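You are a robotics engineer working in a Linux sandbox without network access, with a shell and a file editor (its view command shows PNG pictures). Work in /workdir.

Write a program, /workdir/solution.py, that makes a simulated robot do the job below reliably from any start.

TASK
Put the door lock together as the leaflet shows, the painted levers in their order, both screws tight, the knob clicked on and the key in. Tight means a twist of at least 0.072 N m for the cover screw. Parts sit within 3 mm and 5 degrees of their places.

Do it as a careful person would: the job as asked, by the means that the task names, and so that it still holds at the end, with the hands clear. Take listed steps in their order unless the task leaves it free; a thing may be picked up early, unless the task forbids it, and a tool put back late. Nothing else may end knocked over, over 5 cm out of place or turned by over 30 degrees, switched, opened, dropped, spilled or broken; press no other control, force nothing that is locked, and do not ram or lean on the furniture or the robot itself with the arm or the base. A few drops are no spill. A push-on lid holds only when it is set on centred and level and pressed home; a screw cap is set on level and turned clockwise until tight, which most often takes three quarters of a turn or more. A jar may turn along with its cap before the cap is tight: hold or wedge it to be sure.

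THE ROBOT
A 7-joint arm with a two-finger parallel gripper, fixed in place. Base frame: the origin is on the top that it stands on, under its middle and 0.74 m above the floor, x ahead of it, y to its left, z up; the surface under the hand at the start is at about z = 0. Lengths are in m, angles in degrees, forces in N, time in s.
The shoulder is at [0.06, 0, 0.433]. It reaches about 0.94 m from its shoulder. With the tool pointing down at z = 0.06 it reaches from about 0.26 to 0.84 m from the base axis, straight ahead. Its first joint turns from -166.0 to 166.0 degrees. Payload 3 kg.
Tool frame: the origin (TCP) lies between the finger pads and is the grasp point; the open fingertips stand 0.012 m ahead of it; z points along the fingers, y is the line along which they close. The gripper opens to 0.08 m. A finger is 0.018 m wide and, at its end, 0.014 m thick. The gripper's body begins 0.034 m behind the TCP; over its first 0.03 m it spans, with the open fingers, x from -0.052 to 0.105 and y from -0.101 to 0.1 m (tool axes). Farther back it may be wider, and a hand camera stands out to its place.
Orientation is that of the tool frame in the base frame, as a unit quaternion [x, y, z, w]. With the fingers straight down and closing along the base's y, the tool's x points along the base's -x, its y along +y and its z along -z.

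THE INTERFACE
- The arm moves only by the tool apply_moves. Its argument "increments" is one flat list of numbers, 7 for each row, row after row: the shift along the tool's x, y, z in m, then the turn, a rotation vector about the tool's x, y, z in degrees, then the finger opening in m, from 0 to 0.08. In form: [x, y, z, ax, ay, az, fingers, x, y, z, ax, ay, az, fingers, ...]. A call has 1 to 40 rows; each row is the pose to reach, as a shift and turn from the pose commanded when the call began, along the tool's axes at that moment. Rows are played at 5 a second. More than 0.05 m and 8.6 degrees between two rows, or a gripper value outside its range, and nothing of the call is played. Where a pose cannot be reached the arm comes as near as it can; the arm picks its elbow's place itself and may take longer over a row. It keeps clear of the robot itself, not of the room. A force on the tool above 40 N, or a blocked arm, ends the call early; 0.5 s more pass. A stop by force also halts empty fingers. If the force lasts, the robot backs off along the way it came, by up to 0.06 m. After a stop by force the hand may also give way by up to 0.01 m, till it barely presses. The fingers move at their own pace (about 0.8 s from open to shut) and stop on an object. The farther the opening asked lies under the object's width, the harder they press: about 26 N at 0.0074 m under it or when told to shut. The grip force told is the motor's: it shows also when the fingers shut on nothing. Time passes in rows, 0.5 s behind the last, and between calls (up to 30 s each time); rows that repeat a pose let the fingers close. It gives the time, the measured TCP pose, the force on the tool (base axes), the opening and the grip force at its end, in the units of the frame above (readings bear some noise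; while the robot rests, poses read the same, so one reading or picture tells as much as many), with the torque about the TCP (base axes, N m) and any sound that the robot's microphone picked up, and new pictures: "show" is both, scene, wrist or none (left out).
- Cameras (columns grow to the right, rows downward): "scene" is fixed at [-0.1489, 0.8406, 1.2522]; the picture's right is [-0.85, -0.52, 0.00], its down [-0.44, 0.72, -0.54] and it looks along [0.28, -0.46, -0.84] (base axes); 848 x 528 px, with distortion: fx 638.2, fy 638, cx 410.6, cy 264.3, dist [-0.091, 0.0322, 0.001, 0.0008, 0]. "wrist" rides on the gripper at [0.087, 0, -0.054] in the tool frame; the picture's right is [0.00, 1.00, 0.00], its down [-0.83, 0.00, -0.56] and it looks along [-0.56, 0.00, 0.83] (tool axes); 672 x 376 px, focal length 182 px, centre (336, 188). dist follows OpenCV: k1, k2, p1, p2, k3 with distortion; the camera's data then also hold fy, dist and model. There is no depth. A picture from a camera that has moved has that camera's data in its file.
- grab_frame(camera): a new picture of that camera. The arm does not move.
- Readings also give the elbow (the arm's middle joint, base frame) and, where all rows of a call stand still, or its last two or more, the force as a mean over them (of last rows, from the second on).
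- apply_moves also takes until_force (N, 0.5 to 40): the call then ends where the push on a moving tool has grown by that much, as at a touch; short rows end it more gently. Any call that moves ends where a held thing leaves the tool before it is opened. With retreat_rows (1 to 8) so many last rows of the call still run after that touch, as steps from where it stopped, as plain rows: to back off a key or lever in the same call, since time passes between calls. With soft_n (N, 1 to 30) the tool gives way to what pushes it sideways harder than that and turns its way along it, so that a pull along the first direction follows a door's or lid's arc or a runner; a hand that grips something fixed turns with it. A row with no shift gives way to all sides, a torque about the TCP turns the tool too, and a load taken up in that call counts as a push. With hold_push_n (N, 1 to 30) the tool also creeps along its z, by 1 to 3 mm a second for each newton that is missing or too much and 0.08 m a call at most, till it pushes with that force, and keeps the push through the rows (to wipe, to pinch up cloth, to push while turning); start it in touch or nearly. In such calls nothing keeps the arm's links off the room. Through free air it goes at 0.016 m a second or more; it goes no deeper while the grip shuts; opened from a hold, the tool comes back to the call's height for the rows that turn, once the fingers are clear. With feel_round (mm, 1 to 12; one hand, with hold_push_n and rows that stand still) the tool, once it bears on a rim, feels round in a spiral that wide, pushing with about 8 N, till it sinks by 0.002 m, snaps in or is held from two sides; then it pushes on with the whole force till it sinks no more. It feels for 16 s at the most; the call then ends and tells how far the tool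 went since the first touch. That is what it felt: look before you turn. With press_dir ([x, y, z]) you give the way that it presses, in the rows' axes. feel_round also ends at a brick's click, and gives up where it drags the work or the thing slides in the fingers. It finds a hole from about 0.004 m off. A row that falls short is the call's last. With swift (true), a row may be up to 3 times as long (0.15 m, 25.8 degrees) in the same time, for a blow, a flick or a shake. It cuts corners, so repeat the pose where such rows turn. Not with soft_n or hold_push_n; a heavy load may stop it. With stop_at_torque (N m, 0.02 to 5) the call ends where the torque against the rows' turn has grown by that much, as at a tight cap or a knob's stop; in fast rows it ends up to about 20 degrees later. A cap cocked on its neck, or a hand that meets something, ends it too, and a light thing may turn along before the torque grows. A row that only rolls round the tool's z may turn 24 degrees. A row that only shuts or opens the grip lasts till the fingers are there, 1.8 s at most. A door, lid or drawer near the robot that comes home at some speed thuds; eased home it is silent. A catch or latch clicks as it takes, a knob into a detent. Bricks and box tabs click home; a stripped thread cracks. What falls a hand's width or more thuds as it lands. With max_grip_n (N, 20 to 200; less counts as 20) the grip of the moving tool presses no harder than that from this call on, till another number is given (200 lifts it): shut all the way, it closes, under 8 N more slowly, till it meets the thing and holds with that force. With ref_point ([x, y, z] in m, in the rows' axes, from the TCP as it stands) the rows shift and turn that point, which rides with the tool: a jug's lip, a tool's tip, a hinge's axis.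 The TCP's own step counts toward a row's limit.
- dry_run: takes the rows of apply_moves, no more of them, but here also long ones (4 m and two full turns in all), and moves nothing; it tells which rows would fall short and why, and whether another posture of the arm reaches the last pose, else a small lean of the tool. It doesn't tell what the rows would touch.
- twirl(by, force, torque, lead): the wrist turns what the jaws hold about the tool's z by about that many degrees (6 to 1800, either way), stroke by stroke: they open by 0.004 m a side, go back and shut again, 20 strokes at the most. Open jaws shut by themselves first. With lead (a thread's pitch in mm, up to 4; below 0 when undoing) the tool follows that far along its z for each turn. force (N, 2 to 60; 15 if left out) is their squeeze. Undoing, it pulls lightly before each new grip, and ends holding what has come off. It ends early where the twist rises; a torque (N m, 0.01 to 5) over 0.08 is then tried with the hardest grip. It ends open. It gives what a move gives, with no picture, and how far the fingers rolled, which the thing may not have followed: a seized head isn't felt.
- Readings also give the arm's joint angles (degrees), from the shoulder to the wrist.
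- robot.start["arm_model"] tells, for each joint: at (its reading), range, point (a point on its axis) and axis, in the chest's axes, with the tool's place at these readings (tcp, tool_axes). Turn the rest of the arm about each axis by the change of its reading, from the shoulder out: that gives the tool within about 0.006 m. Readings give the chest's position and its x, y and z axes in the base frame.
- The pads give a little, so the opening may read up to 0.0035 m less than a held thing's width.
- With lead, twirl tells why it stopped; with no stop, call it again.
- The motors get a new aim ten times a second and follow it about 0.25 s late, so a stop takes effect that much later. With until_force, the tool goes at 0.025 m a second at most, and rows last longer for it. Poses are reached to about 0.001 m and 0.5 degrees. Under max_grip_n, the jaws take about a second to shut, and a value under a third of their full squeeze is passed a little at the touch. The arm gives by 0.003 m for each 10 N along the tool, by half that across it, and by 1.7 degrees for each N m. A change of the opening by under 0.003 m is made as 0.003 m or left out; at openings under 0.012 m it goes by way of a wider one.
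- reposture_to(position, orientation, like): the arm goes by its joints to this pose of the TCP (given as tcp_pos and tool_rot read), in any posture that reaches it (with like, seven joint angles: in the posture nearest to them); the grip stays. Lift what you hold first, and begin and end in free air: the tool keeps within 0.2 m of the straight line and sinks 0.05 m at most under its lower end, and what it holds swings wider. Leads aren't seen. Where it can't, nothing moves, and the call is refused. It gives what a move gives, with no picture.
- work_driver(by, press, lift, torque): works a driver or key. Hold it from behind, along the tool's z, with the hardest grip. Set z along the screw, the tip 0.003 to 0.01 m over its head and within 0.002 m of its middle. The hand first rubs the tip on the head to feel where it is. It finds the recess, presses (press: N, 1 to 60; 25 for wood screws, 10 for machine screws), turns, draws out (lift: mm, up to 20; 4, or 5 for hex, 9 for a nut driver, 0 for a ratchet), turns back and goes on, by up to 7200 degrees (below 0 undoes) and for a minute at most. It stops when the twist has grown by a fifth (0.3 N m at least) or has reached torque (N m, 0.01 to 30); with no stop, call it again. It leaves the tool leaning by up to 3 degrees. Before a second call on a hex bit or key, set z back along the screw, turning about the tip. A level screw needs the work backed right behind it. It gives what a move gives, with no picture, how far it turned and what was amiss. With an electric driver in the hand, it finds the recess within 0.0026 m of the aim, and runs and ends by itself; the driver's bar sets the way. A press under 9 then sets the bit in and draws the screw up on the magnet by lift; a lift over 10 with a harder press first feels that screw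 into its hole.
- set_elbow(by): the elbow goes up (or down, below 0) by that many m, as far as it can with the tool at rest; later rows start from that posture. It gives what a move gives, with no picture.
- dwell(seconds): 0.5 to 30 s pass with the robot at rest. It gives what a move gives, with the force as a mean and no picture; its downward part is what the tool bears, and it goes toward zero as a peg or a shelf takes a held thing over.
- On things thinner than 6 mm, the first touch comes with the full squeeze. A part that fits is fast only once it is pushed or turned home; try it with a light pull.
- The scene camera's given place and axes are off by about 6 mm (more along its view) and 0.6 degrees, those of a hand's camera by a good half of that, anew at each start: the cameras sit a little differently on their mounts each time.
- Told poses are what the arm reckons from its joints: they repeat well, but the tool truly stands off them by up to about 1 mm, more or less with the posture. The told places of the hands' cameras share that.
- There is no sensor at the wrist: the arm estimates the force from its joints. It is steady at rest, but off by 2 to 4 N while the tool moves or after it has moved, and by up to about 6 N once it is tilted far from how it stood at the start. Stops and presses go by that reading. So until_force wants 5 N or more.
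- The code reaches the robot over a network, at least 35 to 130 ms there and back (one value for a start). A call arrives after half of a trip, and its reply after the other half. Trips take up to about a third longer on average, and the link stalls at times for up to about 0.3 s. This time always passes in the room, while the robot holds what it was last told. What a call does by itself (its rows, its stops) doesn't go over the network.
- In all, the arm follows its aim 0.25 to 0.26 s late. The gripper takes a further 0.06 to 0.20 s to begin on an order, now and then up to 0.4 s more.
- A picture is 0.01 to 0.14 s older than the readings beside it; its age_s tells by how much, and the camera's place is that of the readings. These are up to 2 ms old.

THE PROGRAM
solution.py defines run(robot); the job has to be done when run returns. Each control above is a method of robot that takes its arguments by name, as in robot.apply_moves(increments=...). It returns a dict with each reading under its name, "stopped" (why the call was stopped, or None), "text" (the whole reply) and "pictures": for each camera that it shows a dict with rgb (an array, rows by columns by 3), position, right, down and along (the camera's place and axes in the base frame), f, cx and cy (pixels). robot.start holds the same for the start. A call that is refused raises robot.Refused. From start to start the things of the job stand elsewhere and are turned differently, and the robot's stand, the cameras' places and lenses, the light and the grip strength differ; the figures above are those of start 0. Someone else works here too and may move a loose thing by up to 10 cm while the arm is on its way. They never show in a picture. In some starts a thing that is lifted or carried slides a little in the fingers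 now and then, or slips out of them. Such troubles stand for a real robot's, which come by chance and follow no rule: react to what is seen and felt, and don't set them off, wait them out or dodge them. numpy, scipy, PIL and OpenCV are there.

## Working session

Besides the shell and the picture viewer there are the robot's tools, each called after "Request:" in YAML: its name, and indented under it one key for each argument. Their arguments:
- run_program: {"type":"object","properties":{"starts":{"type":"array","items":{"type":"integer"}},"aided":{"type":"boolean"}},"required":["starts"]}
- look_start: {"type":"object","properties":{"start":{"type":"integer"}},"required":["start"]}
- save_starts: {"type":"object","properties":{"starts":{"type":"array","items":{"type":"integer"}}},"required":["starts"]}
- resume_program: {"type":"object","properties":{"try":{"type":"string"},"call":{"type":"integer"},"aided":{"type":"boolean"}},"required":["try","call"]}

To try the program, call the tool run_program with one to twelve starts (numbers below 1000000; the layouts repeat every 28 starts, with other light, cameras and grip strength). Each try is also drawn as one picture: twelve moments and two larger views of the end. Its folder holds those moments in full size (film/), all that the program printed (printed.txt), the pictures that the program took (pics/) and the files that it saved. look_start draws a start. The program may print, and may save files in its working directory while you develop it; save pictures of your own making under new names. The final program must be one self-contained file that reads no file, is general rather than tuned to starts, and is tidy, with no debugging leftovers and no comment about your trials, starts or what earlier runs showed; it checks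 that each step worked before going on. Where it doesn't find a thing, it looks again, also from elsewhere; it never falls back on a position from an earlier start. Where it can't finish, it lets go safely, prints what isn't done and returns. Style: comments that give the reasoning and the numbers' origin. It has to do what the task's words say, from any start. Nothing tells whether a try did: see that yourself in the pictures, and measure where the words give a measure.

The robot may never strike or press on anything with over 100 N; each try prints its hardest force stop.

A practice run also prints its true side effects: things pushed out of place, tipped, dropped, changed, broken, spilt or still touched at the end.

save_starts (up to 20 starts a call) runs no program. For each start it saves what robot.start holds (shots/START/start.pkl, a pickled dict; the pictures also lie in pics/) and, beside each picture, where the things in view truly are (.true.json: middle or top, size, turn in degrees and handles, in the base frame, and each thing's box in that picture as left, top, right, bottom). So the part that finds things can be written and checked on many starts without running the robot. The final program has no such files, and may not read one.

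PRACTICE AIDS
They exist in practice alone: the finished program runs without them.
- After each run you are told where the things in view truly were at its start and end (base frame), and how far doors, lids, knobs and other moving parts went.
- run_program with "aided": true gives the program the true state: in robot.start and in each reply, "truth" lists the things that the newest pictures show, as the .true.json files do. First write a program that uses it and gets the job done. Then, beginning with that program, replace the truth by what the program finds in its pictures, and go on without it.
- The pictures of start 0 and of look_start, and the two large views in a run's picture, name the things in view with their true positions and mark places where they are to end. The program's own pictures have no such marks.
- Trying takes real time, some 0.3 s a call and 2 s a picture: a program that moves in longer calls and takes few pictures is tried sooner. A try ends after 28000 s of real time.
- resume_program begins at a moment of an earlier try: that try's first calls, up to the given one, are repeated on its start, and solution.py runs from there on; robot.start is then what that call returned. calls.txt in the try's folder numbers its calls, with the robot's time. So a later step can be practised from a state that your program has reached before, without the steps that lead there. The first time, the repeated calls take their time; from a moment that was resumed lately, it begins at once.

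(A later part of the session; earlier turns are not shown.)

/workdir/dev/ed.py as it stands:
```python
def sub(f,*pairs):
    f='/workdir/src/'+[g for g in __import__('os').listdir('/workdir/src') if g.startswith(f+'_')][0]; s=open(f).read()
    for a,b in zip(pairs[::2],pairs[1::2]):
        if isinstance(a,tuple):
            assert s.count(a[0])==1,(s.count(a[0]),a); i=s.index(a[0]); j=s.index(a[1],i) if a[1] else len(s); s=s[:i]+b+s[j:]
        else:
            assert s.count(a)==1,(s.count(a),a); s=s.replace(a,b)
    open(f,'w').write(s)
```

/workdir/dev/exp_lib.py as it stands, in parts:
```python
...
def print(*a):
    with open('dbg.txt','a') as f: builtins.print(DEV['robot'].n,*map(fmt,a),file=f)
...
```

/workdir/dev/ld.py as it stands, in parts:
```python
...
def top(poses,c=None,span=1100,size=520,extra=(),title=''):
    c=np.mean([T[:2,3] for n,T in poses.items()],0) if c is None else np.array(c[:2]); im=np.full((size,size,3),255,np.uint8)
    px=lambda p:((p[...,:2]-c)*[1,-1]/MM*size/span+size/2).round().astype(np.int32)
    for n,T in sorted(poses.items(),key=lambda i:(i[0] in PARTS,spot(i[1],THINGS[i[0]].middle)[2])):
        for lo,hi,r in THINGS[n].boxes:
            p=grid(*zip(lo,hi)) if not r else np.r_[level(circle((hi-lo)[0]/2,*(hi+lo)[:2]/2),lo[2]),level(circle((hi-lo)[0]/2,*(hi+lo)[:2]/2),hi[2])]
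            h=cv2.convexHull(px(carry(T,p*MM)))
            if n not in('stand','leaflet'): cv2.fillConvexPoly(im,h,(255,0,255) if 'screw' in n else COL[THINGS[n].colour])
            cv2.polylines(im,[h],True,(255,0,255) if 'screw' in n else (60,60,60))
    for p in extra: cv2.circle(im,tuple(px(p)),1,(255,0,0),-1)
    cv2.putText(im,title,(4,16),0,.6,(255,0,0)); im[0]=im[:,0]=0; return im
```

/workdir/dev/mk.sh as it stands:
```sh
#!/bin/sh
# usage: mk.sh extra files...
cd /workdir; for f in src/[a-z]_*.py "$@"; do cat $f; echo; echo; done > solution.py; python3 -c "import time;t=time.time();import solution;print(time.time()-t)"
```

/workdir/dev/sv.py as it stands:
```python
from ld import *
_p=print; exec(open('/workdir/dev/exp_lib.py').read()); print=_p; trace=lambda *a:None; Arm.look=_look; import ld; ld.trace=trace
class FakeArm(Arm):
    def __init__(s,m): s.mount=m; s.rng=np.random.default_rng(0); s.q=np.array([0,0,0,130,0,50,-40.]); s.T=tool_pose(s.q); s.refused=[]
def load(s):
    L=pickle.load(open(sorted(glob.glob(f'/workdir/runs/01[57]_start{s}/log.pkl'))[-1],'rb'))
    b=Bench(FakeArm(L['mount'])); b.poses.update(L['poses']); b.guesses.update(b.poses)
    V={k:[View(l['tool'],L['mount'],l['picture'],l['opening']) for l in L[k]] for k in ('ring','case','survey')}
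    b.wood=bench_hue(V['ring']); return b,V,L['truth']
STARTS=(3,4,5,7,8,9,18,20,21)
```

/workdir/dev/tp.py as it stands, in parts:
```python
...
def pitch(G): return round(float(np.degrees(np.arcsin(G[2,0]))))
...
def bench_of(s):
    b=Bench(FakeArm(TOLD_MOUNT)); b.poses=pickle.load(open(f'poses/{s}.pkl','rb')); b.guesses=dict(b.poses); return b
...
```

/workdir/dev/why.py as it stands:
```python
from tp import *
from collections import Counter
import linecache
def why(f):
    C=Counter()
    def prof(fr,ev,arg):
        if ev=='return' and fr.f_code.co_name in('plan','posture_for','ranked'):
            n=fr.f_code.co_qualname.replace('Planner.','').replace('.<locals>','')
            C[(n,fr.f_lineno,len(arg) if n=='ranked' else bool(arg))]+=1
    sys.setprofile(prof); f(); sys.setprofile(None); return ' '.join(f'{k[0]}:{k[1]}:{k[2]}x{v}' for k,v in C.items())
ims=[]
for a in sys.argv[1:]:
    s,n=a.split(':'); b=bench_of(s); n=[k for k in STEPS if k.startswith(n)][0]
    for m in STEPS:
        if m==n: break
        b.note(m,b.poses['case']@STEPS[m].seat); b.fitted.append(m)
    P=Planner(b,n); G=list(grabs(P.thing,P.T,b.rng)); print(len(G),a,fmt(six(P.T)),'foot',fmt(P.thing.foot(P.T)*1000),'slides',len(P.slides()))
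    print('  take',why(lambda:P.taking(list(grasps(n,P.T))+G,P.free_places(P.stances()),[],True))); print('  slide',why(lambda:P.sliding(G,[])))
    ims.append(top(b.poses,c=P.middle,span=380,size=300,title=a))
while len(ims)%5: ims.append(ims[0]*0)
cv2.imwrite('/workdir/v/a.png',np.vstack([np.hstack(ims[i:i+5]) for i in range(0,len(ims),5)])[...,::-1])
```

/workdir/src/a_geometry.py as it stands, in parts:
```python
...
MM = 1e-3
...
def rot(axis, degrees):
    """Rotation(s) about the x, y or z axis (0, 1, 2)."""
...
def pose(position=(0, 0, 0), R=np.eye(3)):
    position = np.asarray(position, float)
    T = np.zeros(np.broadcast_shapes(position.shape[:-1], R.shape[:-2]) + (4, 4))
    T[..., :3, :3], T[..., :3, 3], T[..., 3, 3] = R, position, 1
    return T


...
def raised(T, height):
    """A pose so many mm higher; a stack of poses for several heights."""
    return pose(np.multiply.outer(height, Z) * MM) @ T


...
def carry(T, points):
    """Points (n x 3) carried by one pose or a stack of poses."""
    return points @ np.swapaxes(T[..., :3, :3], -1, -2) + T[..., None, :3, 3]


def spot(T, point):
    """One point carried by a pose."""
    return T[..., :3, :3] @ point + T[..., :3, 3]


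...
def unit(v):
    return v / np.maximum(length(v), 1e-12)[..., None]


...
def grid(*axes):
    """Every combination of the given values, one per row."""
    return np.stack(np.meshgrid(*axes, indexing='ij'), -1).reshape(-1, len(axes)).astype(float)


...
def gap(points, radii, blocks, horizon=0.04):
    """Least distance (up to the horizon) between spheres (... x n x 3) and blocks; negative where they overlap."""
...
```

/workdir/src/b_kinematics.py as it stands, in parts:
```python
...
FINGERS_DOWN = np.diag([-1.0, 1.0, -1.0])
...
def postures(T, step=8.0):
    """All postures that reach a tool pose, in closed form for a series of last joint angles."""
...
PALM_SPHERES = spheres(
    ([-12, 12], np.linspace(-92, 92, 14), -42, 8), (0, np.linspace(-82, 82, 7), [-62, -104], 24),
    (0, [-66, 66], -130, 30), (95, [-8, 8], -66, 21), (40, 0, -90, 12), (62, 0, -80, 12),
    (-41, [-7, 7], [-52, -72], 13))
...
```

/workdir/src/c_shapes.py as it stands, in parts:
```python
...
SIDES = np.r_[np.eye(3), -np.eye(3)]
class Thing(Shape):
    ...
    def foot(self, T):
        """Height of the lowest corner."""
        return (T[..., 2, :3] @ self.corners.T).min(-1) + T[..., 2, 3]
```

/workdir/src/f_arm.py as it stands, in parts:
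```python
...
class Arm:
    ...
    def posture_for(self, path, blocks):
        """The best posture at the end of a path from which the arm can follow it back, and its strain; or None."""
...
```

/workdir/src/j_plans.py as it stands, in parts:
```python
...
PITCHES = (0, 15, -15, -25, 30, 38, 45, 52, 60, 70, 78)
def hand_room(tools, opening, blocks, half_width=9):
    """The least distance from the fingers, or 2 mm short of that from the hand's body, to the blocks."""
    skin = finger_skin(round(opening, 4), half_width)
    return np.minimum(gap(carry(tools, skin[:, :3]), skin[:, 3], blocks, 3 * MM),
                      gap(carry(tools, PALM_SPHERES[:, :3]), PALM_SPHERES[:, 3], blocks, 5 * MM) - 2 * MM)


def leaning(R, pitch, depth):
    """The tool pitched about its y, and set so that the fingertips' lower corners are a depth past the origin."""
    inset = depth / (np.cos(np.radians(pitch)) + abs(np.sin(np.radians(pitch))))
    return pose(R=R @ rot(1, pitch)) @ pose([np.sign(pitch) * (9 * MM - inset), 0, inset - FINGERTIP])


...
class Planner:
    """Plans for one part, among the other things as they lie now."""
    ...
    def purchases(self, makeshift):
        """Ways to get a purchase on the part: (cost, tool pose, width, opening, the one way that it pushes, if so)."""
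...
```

```bash
cd /workdir/dev; sed -n 17,24p ld.py | cut -c1-200; sed -i 's/for lo,hi,r in THINGS\[n\].boxes:/for lo,hi,r in [(F[:3,:3]@a,F[:3,:3]@b_,r and F[2,2]==1) for F,a,b_,r in THINGS[n].boxes]:/' ld.py;  timeout -s INT 300 python3 why2.py 32 022:111:1040:key 022:88:1060:rose 2>&1 | cut -c1-250; (OMP_NUM_THREADS=1 timeout -s INT 500 python3 tp.py $(seq 0 2 27) > mc0.txt 2>&1 &  OMP_NUM_THREADS=1 timeout -s INT 500 python3 tp.py $(seq 1 2 27) > mc1.txt 2>&1; wait); cat mc?.txt | sort -n | sed -E 's/ +/ /g; s/\[ /[/g; s/\. / /g; s/\.\]/]/g' | cut -c1-210
```

```text
    c=np.mean([T[:2,3] for n,T in poses.items()],0) if c is None else np.array(c[:2]); im=np.full((size,size,3),255,np.uint8)
    px=lambda p:((p[...,:2]-c)*[1,-1]/MM*size/span+size/2).round().astype(np.int32)
    for n,T in sorted(poses.items(),key=lambda i:(i[0] in PARTS,spot(i[1],THINGS[i[0]].middle)[2])):
        for lo,hi,r in THINGS[n].boxes:
            p=grid(*zip(lo,hi)) if not r else np.r_[level(circle((hi-lo)[0]/2,*(hi+lo)[:2]/2),lo[2]),level(circle((hi-lo)[0]/2,*(hi+lo)[:2]/2),hi[2])]
            h=cv2.convexHull(px(carry(T,p*MM)))
            if n not in('stand','leaflet'): cv2.fillConvexPoly(im,h,(255,0,255) if 'screw' in n else COL[THINGS[n].colour])
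            cv2.polylines(im,[h],True,(255,0,255) if 'screw' in n else (60,60,60))
6288 32 [588.5 624 0 0 0 -11.9] foot 0.0 slides 93
  take ranked:246:0x1
  slide ranked:246:16x1 sliding.plan:332:Falsex4
3627 022:111:1040:key [564.2 -163.3 3.5 47.2 -81.3 45.5] foot 0.0 slides 0
  take ranked:246:88x1
  slide 
8538 022:88:1060:rose [634.6 593.1 10.3 109 142.2 -1.1] foot 0.0 slides 353
  take ranked:246:0x1
  slide ranked:246:0x1
0 8s latch c65 w7+14 p38/38 d8.5; slide cover [0 -70] p-25 o49; [keep by cover]park; slide cover [40 -80] p45 o49
1 4s [latch on red le]park; slide cover [70 0] p0 o49
2 8s [latch on blue l]park; [keep by cover]park; slide cover [10 -70] p0 o49; [first on cover]park; slide cover [0 -40] p0 o49
3 15s slide second [-70 -90] p0 o26; park second c91 w16+14 p15/15 t81>80
4 6s park latch c51 w38+14 p60/-20 t15>0; slide cover [0 -260] p52 o49
5 4s [latch on blue l]park; cover c40 w12+14 p-15/-15
6 13s red le c47 w25+14 p-24/-25; [latch on blue l]park; yellow c60 w29+14 p38/38; park spring c47 w35+14 p-2/-2; [second on cover]park; [keep by cover]park; slide cover [0 -120] p0 o49; slide cover [10 -200] p
7 11s [orange by blue l]slide orange [-20 20] p-25 o38; [orange by blue l]park; slide blue l [-10 80] p60 o37
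8 17s [green by blue l]park; [orange by blue l]slide orange [30 0] p-15 o14; [orange by blue l]park; slide blue l [80 -10] p52 o14; park latch c38 w7+14 p-2/0; slide keep [-50 80] p7 o41
9 13s [green by blue l]park; [orange by blue l]slide orange [40 0] p-15 o14; [orange by blue l]park; slide blue l [100 0] p52 o14
10 7s [latch on red le]park; slide cover [10 -90] p0 o49; slide cover [20 -20] p0 o49
11 4s [first on cover]park; [second on cover]CYCLE second screw
12 5s [latch on yellow]park; slide cover [20 -10] p0 o49
13 3s [latch on yellow]park
14 13s [orange by blue l]slide orange [40 -40] p30 o38; slide blue l [140 -160] p26 o41
15 4s [latch on blue l]park; slide cover [-90 -110] p-25 o49
16 8s [knob by snib]park; [second on cover]park; slide cover [-20 -170] p-26 o49; key c60 w4+14 p45/45
17 7s [latch on green ]park; [keep by cover]park; slide cover [0 -110] p0 o49
18 8s [yellow by red le]park; NONE blue lever; slide orange [10 60] p45 o14; [second on cover]park
19 6s [second on cover]park; [keep by cover]park; slide cover [0 -120] p-25 o49
20 14s [latch on blue l]park; cover c52 w12+14 p-15/-15; [knob by rose]park; slide rose [0 140] p45 o70
21 9s [second on cover]park; [keep by cover]park; slide cover [-120 -160] p38 o49; [first on cover]park
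22 5s [latch on green ]park; slide cover [40 -120] p30 o49
23 3s [latch on red le]park; spring c43 w35+14 p-15/-15 d10.5
24 15s [green by blue l]park; [orange by blue l]slide orange [30 0] p-15 o14; [orange by blue l]park; slide blue l [80 0] p52 o14
25 27s [second on cover]park; slide cover [-60 0] p0 o14; [first by cover]park; slide cover [70 -220] p52 o49; slide cover [0 -120] p0 o49; park rose c86 w40+14 p52/-27 t90>90; park; park knob c34 w54+14 p43/-2
26 10s slide cover [0 -70] p0 o49; [keep by cover]park; slide cover [40 -110] p0 o49
27 13s [latch on red le]park; NONE red lever; park snib c52 w30+14 p3/3; [second on cover]park; slide cover [-50 -160] p45 o49
```

```bash
cd /workdir/dev; timeout -s INT 300 python3 why.py 18:blue 27:red 11:second 7:blue 14:blue 2>&1 | cut -c1-330; sed -n 14,22p ../src/b_kinematics.py
```

```text
1274 18:blue [-18.8 236.7 14.7 1.4 -0.2 -7.2] foot 14.33 slides 859
  take ranked:246:0x1
  slide ranked:246:14x1 sliding.plan:332:Falsex5
516 27:red [371.6 584 14.2 -17.8 19.3 -88.8] foot 7.94 slides 0
  take ranked:246:892x1 Arm.posture_for:99:Truex3 ranked:246:0x3 taking.plan:225:Falsex3 taking.plan:230:Falsex1
  slide 
7263 11:second [225.2 -213.2 0.9 88.4 17.7 -132.8] foot -1.2 slides 0
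  take ranked:246:5474x1 Arm.posture_for:99:Truex54 ranked:246:20x3 setting.plan:188:Truex48 taking.plan:229:Truex6 taking.plan:214:Falsex7 ranked:246:16x1 ranked:246:13x2
  slide 
1279 7:blue [-18.9 287.1 15.6 1.5 -0.5 -46.9] foot 15.06 slides 333
  take ranked:246:100x1 Arm.posture_for:99:Truex16 ranked:246:0x7 taking.plan:225:Falsex7 ranked:246:24x1 Arm.posture_for:99:Falsex1 setting.plan:188:Falsex1 setting.plan:188:Truex8 taking.plan:229:Truex1
  slide ranked:246:334x1 sliding.plan:332:Falsex9 Arm.posture_for:99:Truex6 sliding.plan:331:Truex6 sliding.plan:321:Falsex2
1274 14:blue [156 182.1 15.8 1.7 -1.1 -47.7] foot 15.44 slides 690
  take ranked:246:28x1 Arm.posture_for:99:Truex29 ranked:246:0x2 taking.plan:225:Falsex2 ranked:246:18x1 setting.plan:188:Truex24 taking.plan:229:Truex3 ranked:246:21x1 Arm.posture_for:99:Falsex6 setting.plan:188:Falsex6 ranked:246:24x1
  slide ranked:246:127x1 sliding.plan:332:Falsex65 Arm.posture_for:99:Truex6 sliding.plan:331:Truex6 sliding.plan:321:Falsex7

# The robot's own stand, measured from pictures: its plate (which overhangs the bench),
# the foot under it, the base's back and front, the first joint's column, and the mast behind.
PLATE = (-175, 148, -131, 217, 68, 102)
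STAND = [block(np.eye(4), *corners) for corners in (
    (PLATE[::2], PLATE[1::2]), ((-113, -113, 0), (113, 113, 70), True),
    ((-100, -98, 100), (95, 98, 240)), ((-20, -80, 100), (140, 80, 240), True), ((-5, -65, 240), (125, 65, 500)),
    ((-200, -131, 100), (-90, 217, 1500)))]
```

View /workdir/v/a.png

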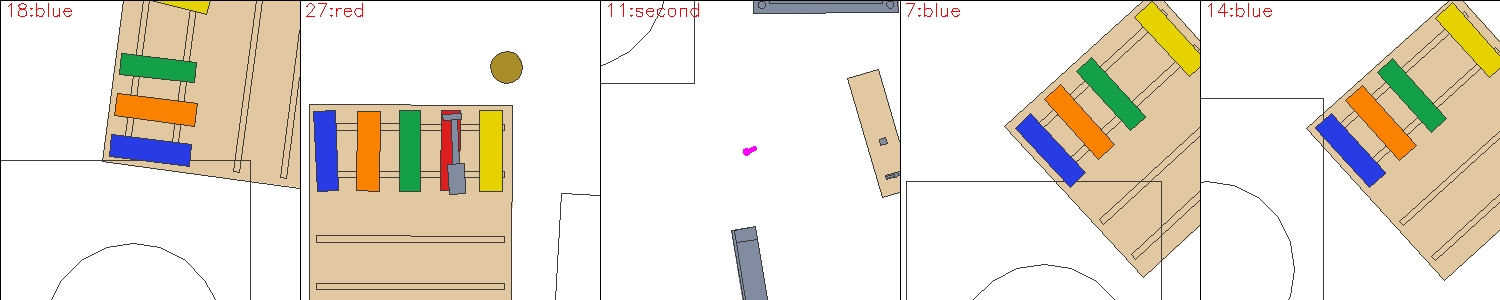

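```bash
cd /workdir/dev; cat > t18.py <<'E'
from tp import *
b=bench_of(18); n='blue lever'; P=Planner(b,n); rng=np.random.default_rng(0); N=40000
yaw,pit,rol,op=rng.uniform(0,360,N),rng.uniform(-35,75,N),rng.uniform(-25,25,N),rng.choice([0,.04,.078],N)
R=rot(2,yaw)@FINGERS_DOWN@rot(0,rol)@rot(1,pit)
for pt in ((25,6,2.4),(25,-14,0.5)):
    out=[]
    for o in (0,.04,.078):
        k=np.flatnonzero(op==o); tips=grid([-9,9],[-o*500-14,o*500+14],[12])*MM
        tools=pose(spot(P.T,np.array(pt)*MM),R[k])@pose(-tips[(R[k][:,2]@tips.T).argmin(1)])
        room=gap(carry(tools,PALM_SPHERES[:,:3]),PALM_SPHERES[:,3],P.fixed,.03)
        for i in np.flatnonzero(room>3*MM):
            q=postures(tools[i])
            if len(q):
                p=b.arm.posture_for(raised(tools[i],[0,5]),P.fixed)
                if p: out.append((round(room[i]/MM),o,round(yaw[k[i]]),round(pit[k[i]]),round(rol[k[i]]),round(p[1]),p[0].round().astype(int).tolist()))
    print(pt,len(out)); [print('  ',*x) for x in sorted(out)[::-1][::max(len(out)//8,1)][:8]]
E
timeout -s INT 300 python3 t18.py
```

```text
(25, 6, 2.4) 1798
   29 0.078 100 44 15 8 [88, 36, 8, 144, -25, 48, 27]
   18 0.078 67 47 -10 13 [81, 38, 13, 143, 28, 43, -5]
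   15 0 102 40 -17 10 [91, 36, 6, 147, 11, 39, -21]
   12 0.04 101 54 19 17 [81, 44, 17, 136, -27, 63, 35]
   10 0.04 74 52 11 7 [82, 40, 7, 141, 2, 51, 19]
   8 0.04 103 28 23 74 [46, 48, 44, 149, -75, 62, 67]
   6 0.078 104 62 10 17 [96, 45, 1, 130, -12, 67, 11]
   5 0 90 23 -12 79 [21, 59, 43, 153, -79, 40, 51]
(25, -14, 0.5) 618
   21 0.078 95 51 20 13 [81, 40, 13, 142, -25, 56, 35]
   13 0.04 96 42 19 41 [47, 52, 41, 144, -57, 65, 59]
   10 0.078 111 49 17 33 [60, 47, 33, 140, -51, 67, 43]
   9 0.04 97 51 -11 11 [90, 41, 11, 142, 4, 49, -5]
   8 0 89 42 25 55 [52, 53, 39, 141, -52, 64, 67]
   6 0.078 116 62 21 20 [82, 48, 20, 132, -35, 74, 35]
   5 0.078 120 52 16 42 [56, 53, 40, 137, -59, 77, 43]
   4 0.078 99 64 15 3 [94, 46, 3, 132, -11, 68, 19]
```

```bash
cd /workdir/dev; cat > t18.py <<'E'
from tp import *
b=bench_of(18); n='blue lever'; P=Planner(b,n)
for c,tool,w,o,way in P.purchases([]):
    if way is not None and way[1]>.9 and tool[1,2]<-.4:
        r=[round(float(gap(carry(tool,s[None,:3]),s[3],P.fixed,.03))/MM) for s in PALM_SPHERES]
        print(round(c),pitch(tool),fmt(tool[:3,3]/MM),min(r),fmt(PALM_SPHERES[np.argmin(r)]/MM),fmt(spot(tool,PALM_SPHERES[np.argmin(r),:3])/MM),fmt(hand_room(tool,o,P.fixed)/MM))
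E
timeout -s INT 300 python3 t18.py; grep -B1 -A0 "short" ../runs/022_start102/trace.txt | grep -A1 -B1 dry_run | cut -c1-330 | head -8
```

```text
19 -25 [20 208.1 27] -24 [-41 -7 -52 13] [11.1 194 91.5] -25.53
23 -25 [5.1 210 27] -24 [-41 -7 -52 13] [-3.7 195.8 91.5] -25.53
23 -25 [34.9 206.3 27] -24 [-41 -7 -52 13] [26 192.1 91.5] -25.53
20 30 [19.9 207.4 27.2] -13 [0 -82 -62 24] [105.1 227.9 80.9] -15.06
24 30 [34.8 205.6 27.2] -15 [0 -82 -62 24] [120 226.1 80.9] -16.94
24 30 [5 209.3 27.2] -11 [0 -82 -62 24] [90.3 229.8 80.9] -13.19
21 38 [20.2 209.5 27.3] -8 [12 -92 -42 8] [113.5 214.3 67.8] -9.81
25 38 [35 207.6 27.3] -8 [12 -92 -42 8] [128.4 212.4 67.8] -9.81
25 38 [5.3 211.4 27.3] -8 [12 -92 -42 8] [98.6 216.2 67.8] -9.81
22 45 [20.1 209.3 27.2] -5 [12 -92 -42 8] [114.1 218.9 65.4] -6.77
26 45 [35 207.5 27.2] -5 [12 -92 -42 8] [129 217 65.4] -7.37
26 45 [5.3 211.2 27.2] -3 [12 -92 -42 8] [99.2 220.8 65.4] -5.42
23 52 [20.1 209.1 26.8] 0 [12 -92 -42 8] [114.6 223.1 62.1] -1.51
27 52 [35 207.3 26.8] -1 [12 -92 -42 8] [129.5 221.3 62.1] -2.95
27 52 [5.2 211 26.8] 0 [-41 7 -52 13] [6.6 277.6 26.5] -2.21
24 60 [20.1 209.1 26.1] -2 [-41 -7 -52 13] [35.3 273.3 16.6] -4.42
28 60 [35 207.2 26.1] -10 [-41 -7 -52 13] [50.1 271.4 16.6] -11.73
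28 60 [5.2 211 26.1] -7 [-41 7 -52 13] [6.5 276.9 16.6] -9.42
449 1.5s apply_moves {'increments': (3, [-0.0, -0.0, 0.0, -0.0, -0.0, -0.0, 42.2])} -> t=779.6 p=[0.0259, 0.3165, 0.1124] F=[0.0, 1.1, 0.1] w=0.0422 q=[84, 30, 20, 139, 142, -16, -37]  
450 0.4s dry_run {'increments': (3, [-0.0, -0.0, 86.8, 0.0, -0.0, -0.0, 42.2])} -> would fall short: row 3 (row 3: the arm would meet the robot's body; short by 0.034 m and 0.0 degrees; no clear posture reaches the last pose from here; it does with the tool turned by [-15.0, 1.0, 0.0] degrees about the base axes)
--
471 1.1s apply_moves {'increments': (3, [0.0, 0.0, 0.0, -0.0, 0.0, 0.0, 42.2])} -> t=819.4 p=[0.0455, 0.3161, 0.1122] F=[0.7, 0.7, -0.1] w=0.0422 q=[79, 30, 23, 140, 137, -16, -35]  
472 0.3s dry_run {'increments': (3, [-0.0, -0.0, 87.1, 0.0, -0.0, -0.0, 42.2])} -> would fall short: row 3 (row 3: the arm would meet the robot's body; short by 0.036 m and 0.0 degrees; no clear posture reaches the last pose from here; it does with the tool turned by [-15.0, 1.0, 0.0] degrees about the base axes)
--
499 1.1s apply_moves {'increments': (3, [0.0, 0.0, -0.0, 0.0, -0.0, 0.0, 42.2])} -> t=872.5 p=[0.0252, 0.3167, 0.1124] F=[0.8, 0.9, -0.7] w=0.0422 q=[47, 24, 31, 157, -82, 12, -18]  
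500 0.4s dry_run {'increments': (3, [-0.0, -0.0, 86.1, -0.0, 0.0, 0.0, 42.2])} -> would fall short: row 3 (row 3: the arm would meet the robot's body; short by 0.035 m and 0.0 degrees; no clear posture reaches the last pose from here; it does with the tool turned by [-11.0, -10.0, 0.0] degrees about the base axes)
```

```bash
cd /workdir/dev; cat > e1.py <<'E'
from ed import sub
sub('j',("        # Two fingertips behind one side","                for tool in tools[hand_room("),
"""        # Two fingertips behind one side of the part push it straight, if its centre is between them.
        # Where there is no room for that, the hand is opened wide and rolled, and the lower fingertip pushes alone.
        corners, centre = carry(T, thing.corners), spot(T, thing.centre)
        for way in (unit(side * [1, 1, 0]) for side in SIDES @ T[:3, :3].T if abs(side[2]) < 0.5):
            behind = centre * [1, 1, 0] + way * ((corners - centre) @ way).min() + Z * max(thing.foot(T) - 2 * MM, MM)
            stands = [(0, 14, 0), (-47, 70, 15), (47, 70, -15)]
            stands += [(-15, 22, 0), (15, 22, 0)] * int(np.ptp(corners @ np.cross(way, Z)) > 0.09)
            for side, pitch, (aside, opening, roll) in product((1, -1), PITCHES, np.array(stands) * [MM, MM, 1]):
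                R = np.c_[side * way, side * np.cross(way, Z), -Z] @ rot(0, roll)
                tools = pose(behind - np.outer(np.arange(3, 40, 2) * MM, way)) @ leaning(R, pitch, 0) @ pose(aside * Y)
""")
E
python3 e1.py; ./mk.sh; timeout -s INT 500 python3 tp.py 18 7 8 9 14 24 | sed -E 's/ +/ /g; s/\[ /[/g; s/\. / /g; s/\.\]/]/g' | cut -c1-330;  timeout -s INT 300 python3 why.py 18:blue | cut -c1-300
```

```text
1.3919386863708496
18 8s [yellow by red le]park; NONE blue lever; slide orange [10 60] p45 o14; [second on cover]park
7 12s [orange by blue l]slide orange [-20 20] p-25 o38; [orange by blue l]park; slide blue l [-10 80] p60 o37
8 16s [green by blue l]park; [orange by blue l]slide orange [30 0] p-15 o14; [orange by blue l]park; slide blue l [80 -10] p52 o14; park latch c38 w7+14 p-2/0; slide keep [-50 80] p7 o41
9 14s [green by blue l]park; [orange by blue l]slide orange [40 0] p-15 o14; [orange by blue l]park; slide blue l [100 0] p52 o14
14 15s [orange by blue l]slide orange [40 -40] p30 o38; slide blue l [140 -160] p26 o41
24 15s [green by blue l]park; [orange by blue l]slide orange [30 0] p-15 o14; [orange by blue l]park; slide blue l [80 0] p52 o14
1274 18:blue [-18.8 236.7 14.7 1.4 -0.2 -7.2] foot 14.33 slides 859
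  take ranked:246:0x1
  slide ranked:246:27x1 sliding.plan:334:Falsex17 sliding.plan:323:Falsex1
```

```bash
cd /workdir; ls; ls dev src; wc -l src/*.py; cat dev/mk.sh; cat dev/exp_lib.py dev/go_on.py
```

```text
dev
pics
runs
shots
solution.py
src
src_bak1
src_bak2
src_bak3
start0
v
dev:
__pycache__
base0.py
calib0.pkl
calib0.py
calib1.pkl
cam.py
collect_main.py
d.sh
e.py
e1.py
ed.py
exp1.py
exp2.py
exp3.py
exp_lib.py
fit1.py
fit2.py
go_on.py
k.py
kin.py
kp.py
ld.py
lg.py
lv.py
mc.py
mc0.txt
mc1.txt
meas.py
mf.py
mfx.py
mk.sh
mkposes.py
modelfit.py
mount14.pkl
nb.py
nc.py
pk.py
poses
rf.py
sheet.py
sm.py
smoke.py
st.py
sv.py
t.py
t18.py
t2.py
t3.py
tp.py
tr.py
view0.py
why.py
why2.py
wz.py

src:
a_geometry.py
b_kinematics.py
c_shapes.py
d_parts.py
e_view.py
f_arm.py
g_search.py
h_bench.py
i_steps.py
j_plans.py
k_hand.py
l_job.py
   167 src/a_geometry.py
   189 src/b_kinematics.py
   205 src/c_shapes.py
    84 src/d_parts.py
   166 src/e_view.py
   140 src/f_arm.py
   288 src/g_search.py
   217 src/h_bench.py
    76 src/i_steps.py
   339 src/j_plans.py
   316 src/k_hand.py
   259 src/l_job.py
  2446 total
#!/bin/sh
# usage: mk.sh extra files...
cd /workdir; for f in src/[a-z]_*.py "$@"; do cat $f; echo; echo; done > solution.py; python3 -c "import time;t=time.time();import solution;print(time.time()-t)"
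import pickle, os, sys, builtins, time, traceback
np.set_printoptions(precision=1, suppress=True, linewidth=170)
def six(T): return np.r_[T[:3,3]*1000,turn_of(T)]
def fmt(x):
    if isinstance(x,(float,np.floating)): return round(float(x),2)
    if isinstance(x,np.ndarray): return '['+' '.join('%g'%(round(float(v),1)+0) for v in x.ravel())+']'
    return x
def print(*a):
    with open('dbg.txt','a') as f: builtins.print(DEV['robot'].n,*map(fmt,a),file=f)
LIMIT=600; DEV={}; T0=time.time()
def trace(*a):
    a=list(a)
    if getattr(a[-1],'shape',0)==(4,4):
        with open('log.pkl','ab') as f: pickle.dump(dict(tag=a[0],n=DEV['robot'].n,name=a[1],T=a[-1]),f)
        a[-1:]=['vs',versus(a[1],a[-1],DEV['robot'].truth)]
    if a[0] in('FITTED','survey'):
        import resource
        a+=['t=%d cpu=%d sim=%d mem=%d'%(time.time()-T0,time.process_time(),DEV['job'].arm.reply['clock'],resource.getrusage(0).ru_maxrss/1000)]; j=DEV['job']; b=j.bench
        pickle.dump(dict(poses=b.poses,guesses=b.guesses,fitted=b.fitted,wood=b.wood,mount=j.arm.mount,tight=j.tight,opening=j.arm.opening),open('state%d.pkl'%DEV['robot'].n,'wb'))
    print(*a)
class Proxy:
    def __init__(s,r): s.r=r; s.start=r.start; s.Refused=r.Refused; s.n=0; s.truth={}; s.eat(r.start)
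    def eat(s,r):
        k=0
        for t in r.get('truth',[]):
            if t['name'].endswith('screw'): k+=1; s.truth['screw%d'%k]=t
            s.truth[t['name']]=t
    def __getattr__(s,name):
        def f(**k):
            d={a:(np.round(b,3).tolist() if a in('position','press_dir') else np.round(b).astype(int).tolist() if a=='like' else (len(b)//7,np.round(np.array(b[-7:])*[1e3,1e3,1e3,1,1,1,1e3],1).tolist()) if a=='increments' else b) for a,b in k.items() if a!='orientation'}
            with open('trace.txt','a') as o:
                t=time.time()
                try: r=getattr(s.r,name)(**k)
                except s.Refused as e: o.write(f'REFUSED {name} {d} {e}\n'); raise
                s.n+=1; s.eat(r)
                o.write(f"{s.n} {time.time()-t:.1f}s {name} {d} -> "+(f"t={r['clock']} p={r['tcp_pos']} F={r['ft_force']} w={r['gripper_width']} q={np.round(r['joint angles']).astype(int).tolist()} {r['stopped'] or ''} {' '.join(l for l in r['text'].splitlines() if 'heard' in l or 'short' in l or 'went' in l)}" if 'tcp_pos' in r else r['text'][:300])+'\n')
            return r
        return f
_look=Arm.look
def look(self):
    v=_look(self); j=DEV['job']
    with open('log.pkl','ab') as f: pickle.dump(dict(tag='look',n=DEV['robot'].n,tool=v.tool,opening=v.opening,mount=self.mount,f=v.f,c=v.centre+.5,poses=j.bench.poses,name=j.hand.name,hold=j.hand.hold,truth=DEV['robot'].truth,q=self.q,png=cv2.imencode('.png',v.rgb)[1]),f)
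    return v
Arm.look=look
_init=Job.__init__
def init(self,robot): DEV['job']=self; _init(self,robot)
Job.__init__=init
def guarded(f):
    def run(robot):
        import signal,threading
        def late(*a): raise KeyboardInterrupt('watchdog')
        signal.signal(signal.SIGALRM,late); signal.alarm(LIMIT)
        t=threading.Timer(LIMIT+60,lambda:os._exit(1)); t.daemon=True; t.start()
        DEV['robot']=Proxy(robot); cv2.setNumThreads(1)
        try: f(DEV['robot'])
        except BaseException: print(traceback.format_exc())
        signal.alarm(0); t.cancel()
    return run
TN={'follower':'follower','deadbolt':'deadbolt','snib':'snib','spring':'latch spring','latch bolt':'latch bolt','cover':'lock cover','keep':'bolt keep','key':'door key','spindle':'square spindle','rose':'knob rose','knob':'oval door knob','first screw':'cover screw','second screw':'cover screw'}
for c in ('red','blue','yellow','green','orange'): TN[c+' lever']=c+'-painted lock lever'
def versus(n,T,truth):
    t=truth.get(TN.get(n)); m=spot(T,THINGS[n].middle)
    if t is None: return np.zeros(0)
    if 'screw' in n: t=min((truth[k] for k in truth if k.startswith('screw') or k=='cover screw'),key=lambda t:length(m-t['centre']))
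    per={'spindle':90,'knob':180,'spring':180,'rose':1e-3}.get(n,1e-3 if 'screw' in n else 360)
    return np.r_[(m-t['centre'])*1000,wrap(yaw_of(T)-t.get('yaw',0),per),0 if n=='spring' else tilt_of(T)-t.get('tilt',0)]
_persist=Job.persist
def persist(self,action,name,tries):
    try: _persist(self,action,name,min(tries,TRIES))
    except Exception as e:
        print('GAVE UP',name,e if isinstance(e,Setback) else traceback.format_exc())
        try: self.free_hand()
        except Exception: print(traceback.format_exc())
        if name=='cover' or action.__name__=='x': raise
Job.persist=persist
TRIES=4; LIMIT=3900
run=guarded(run)
```

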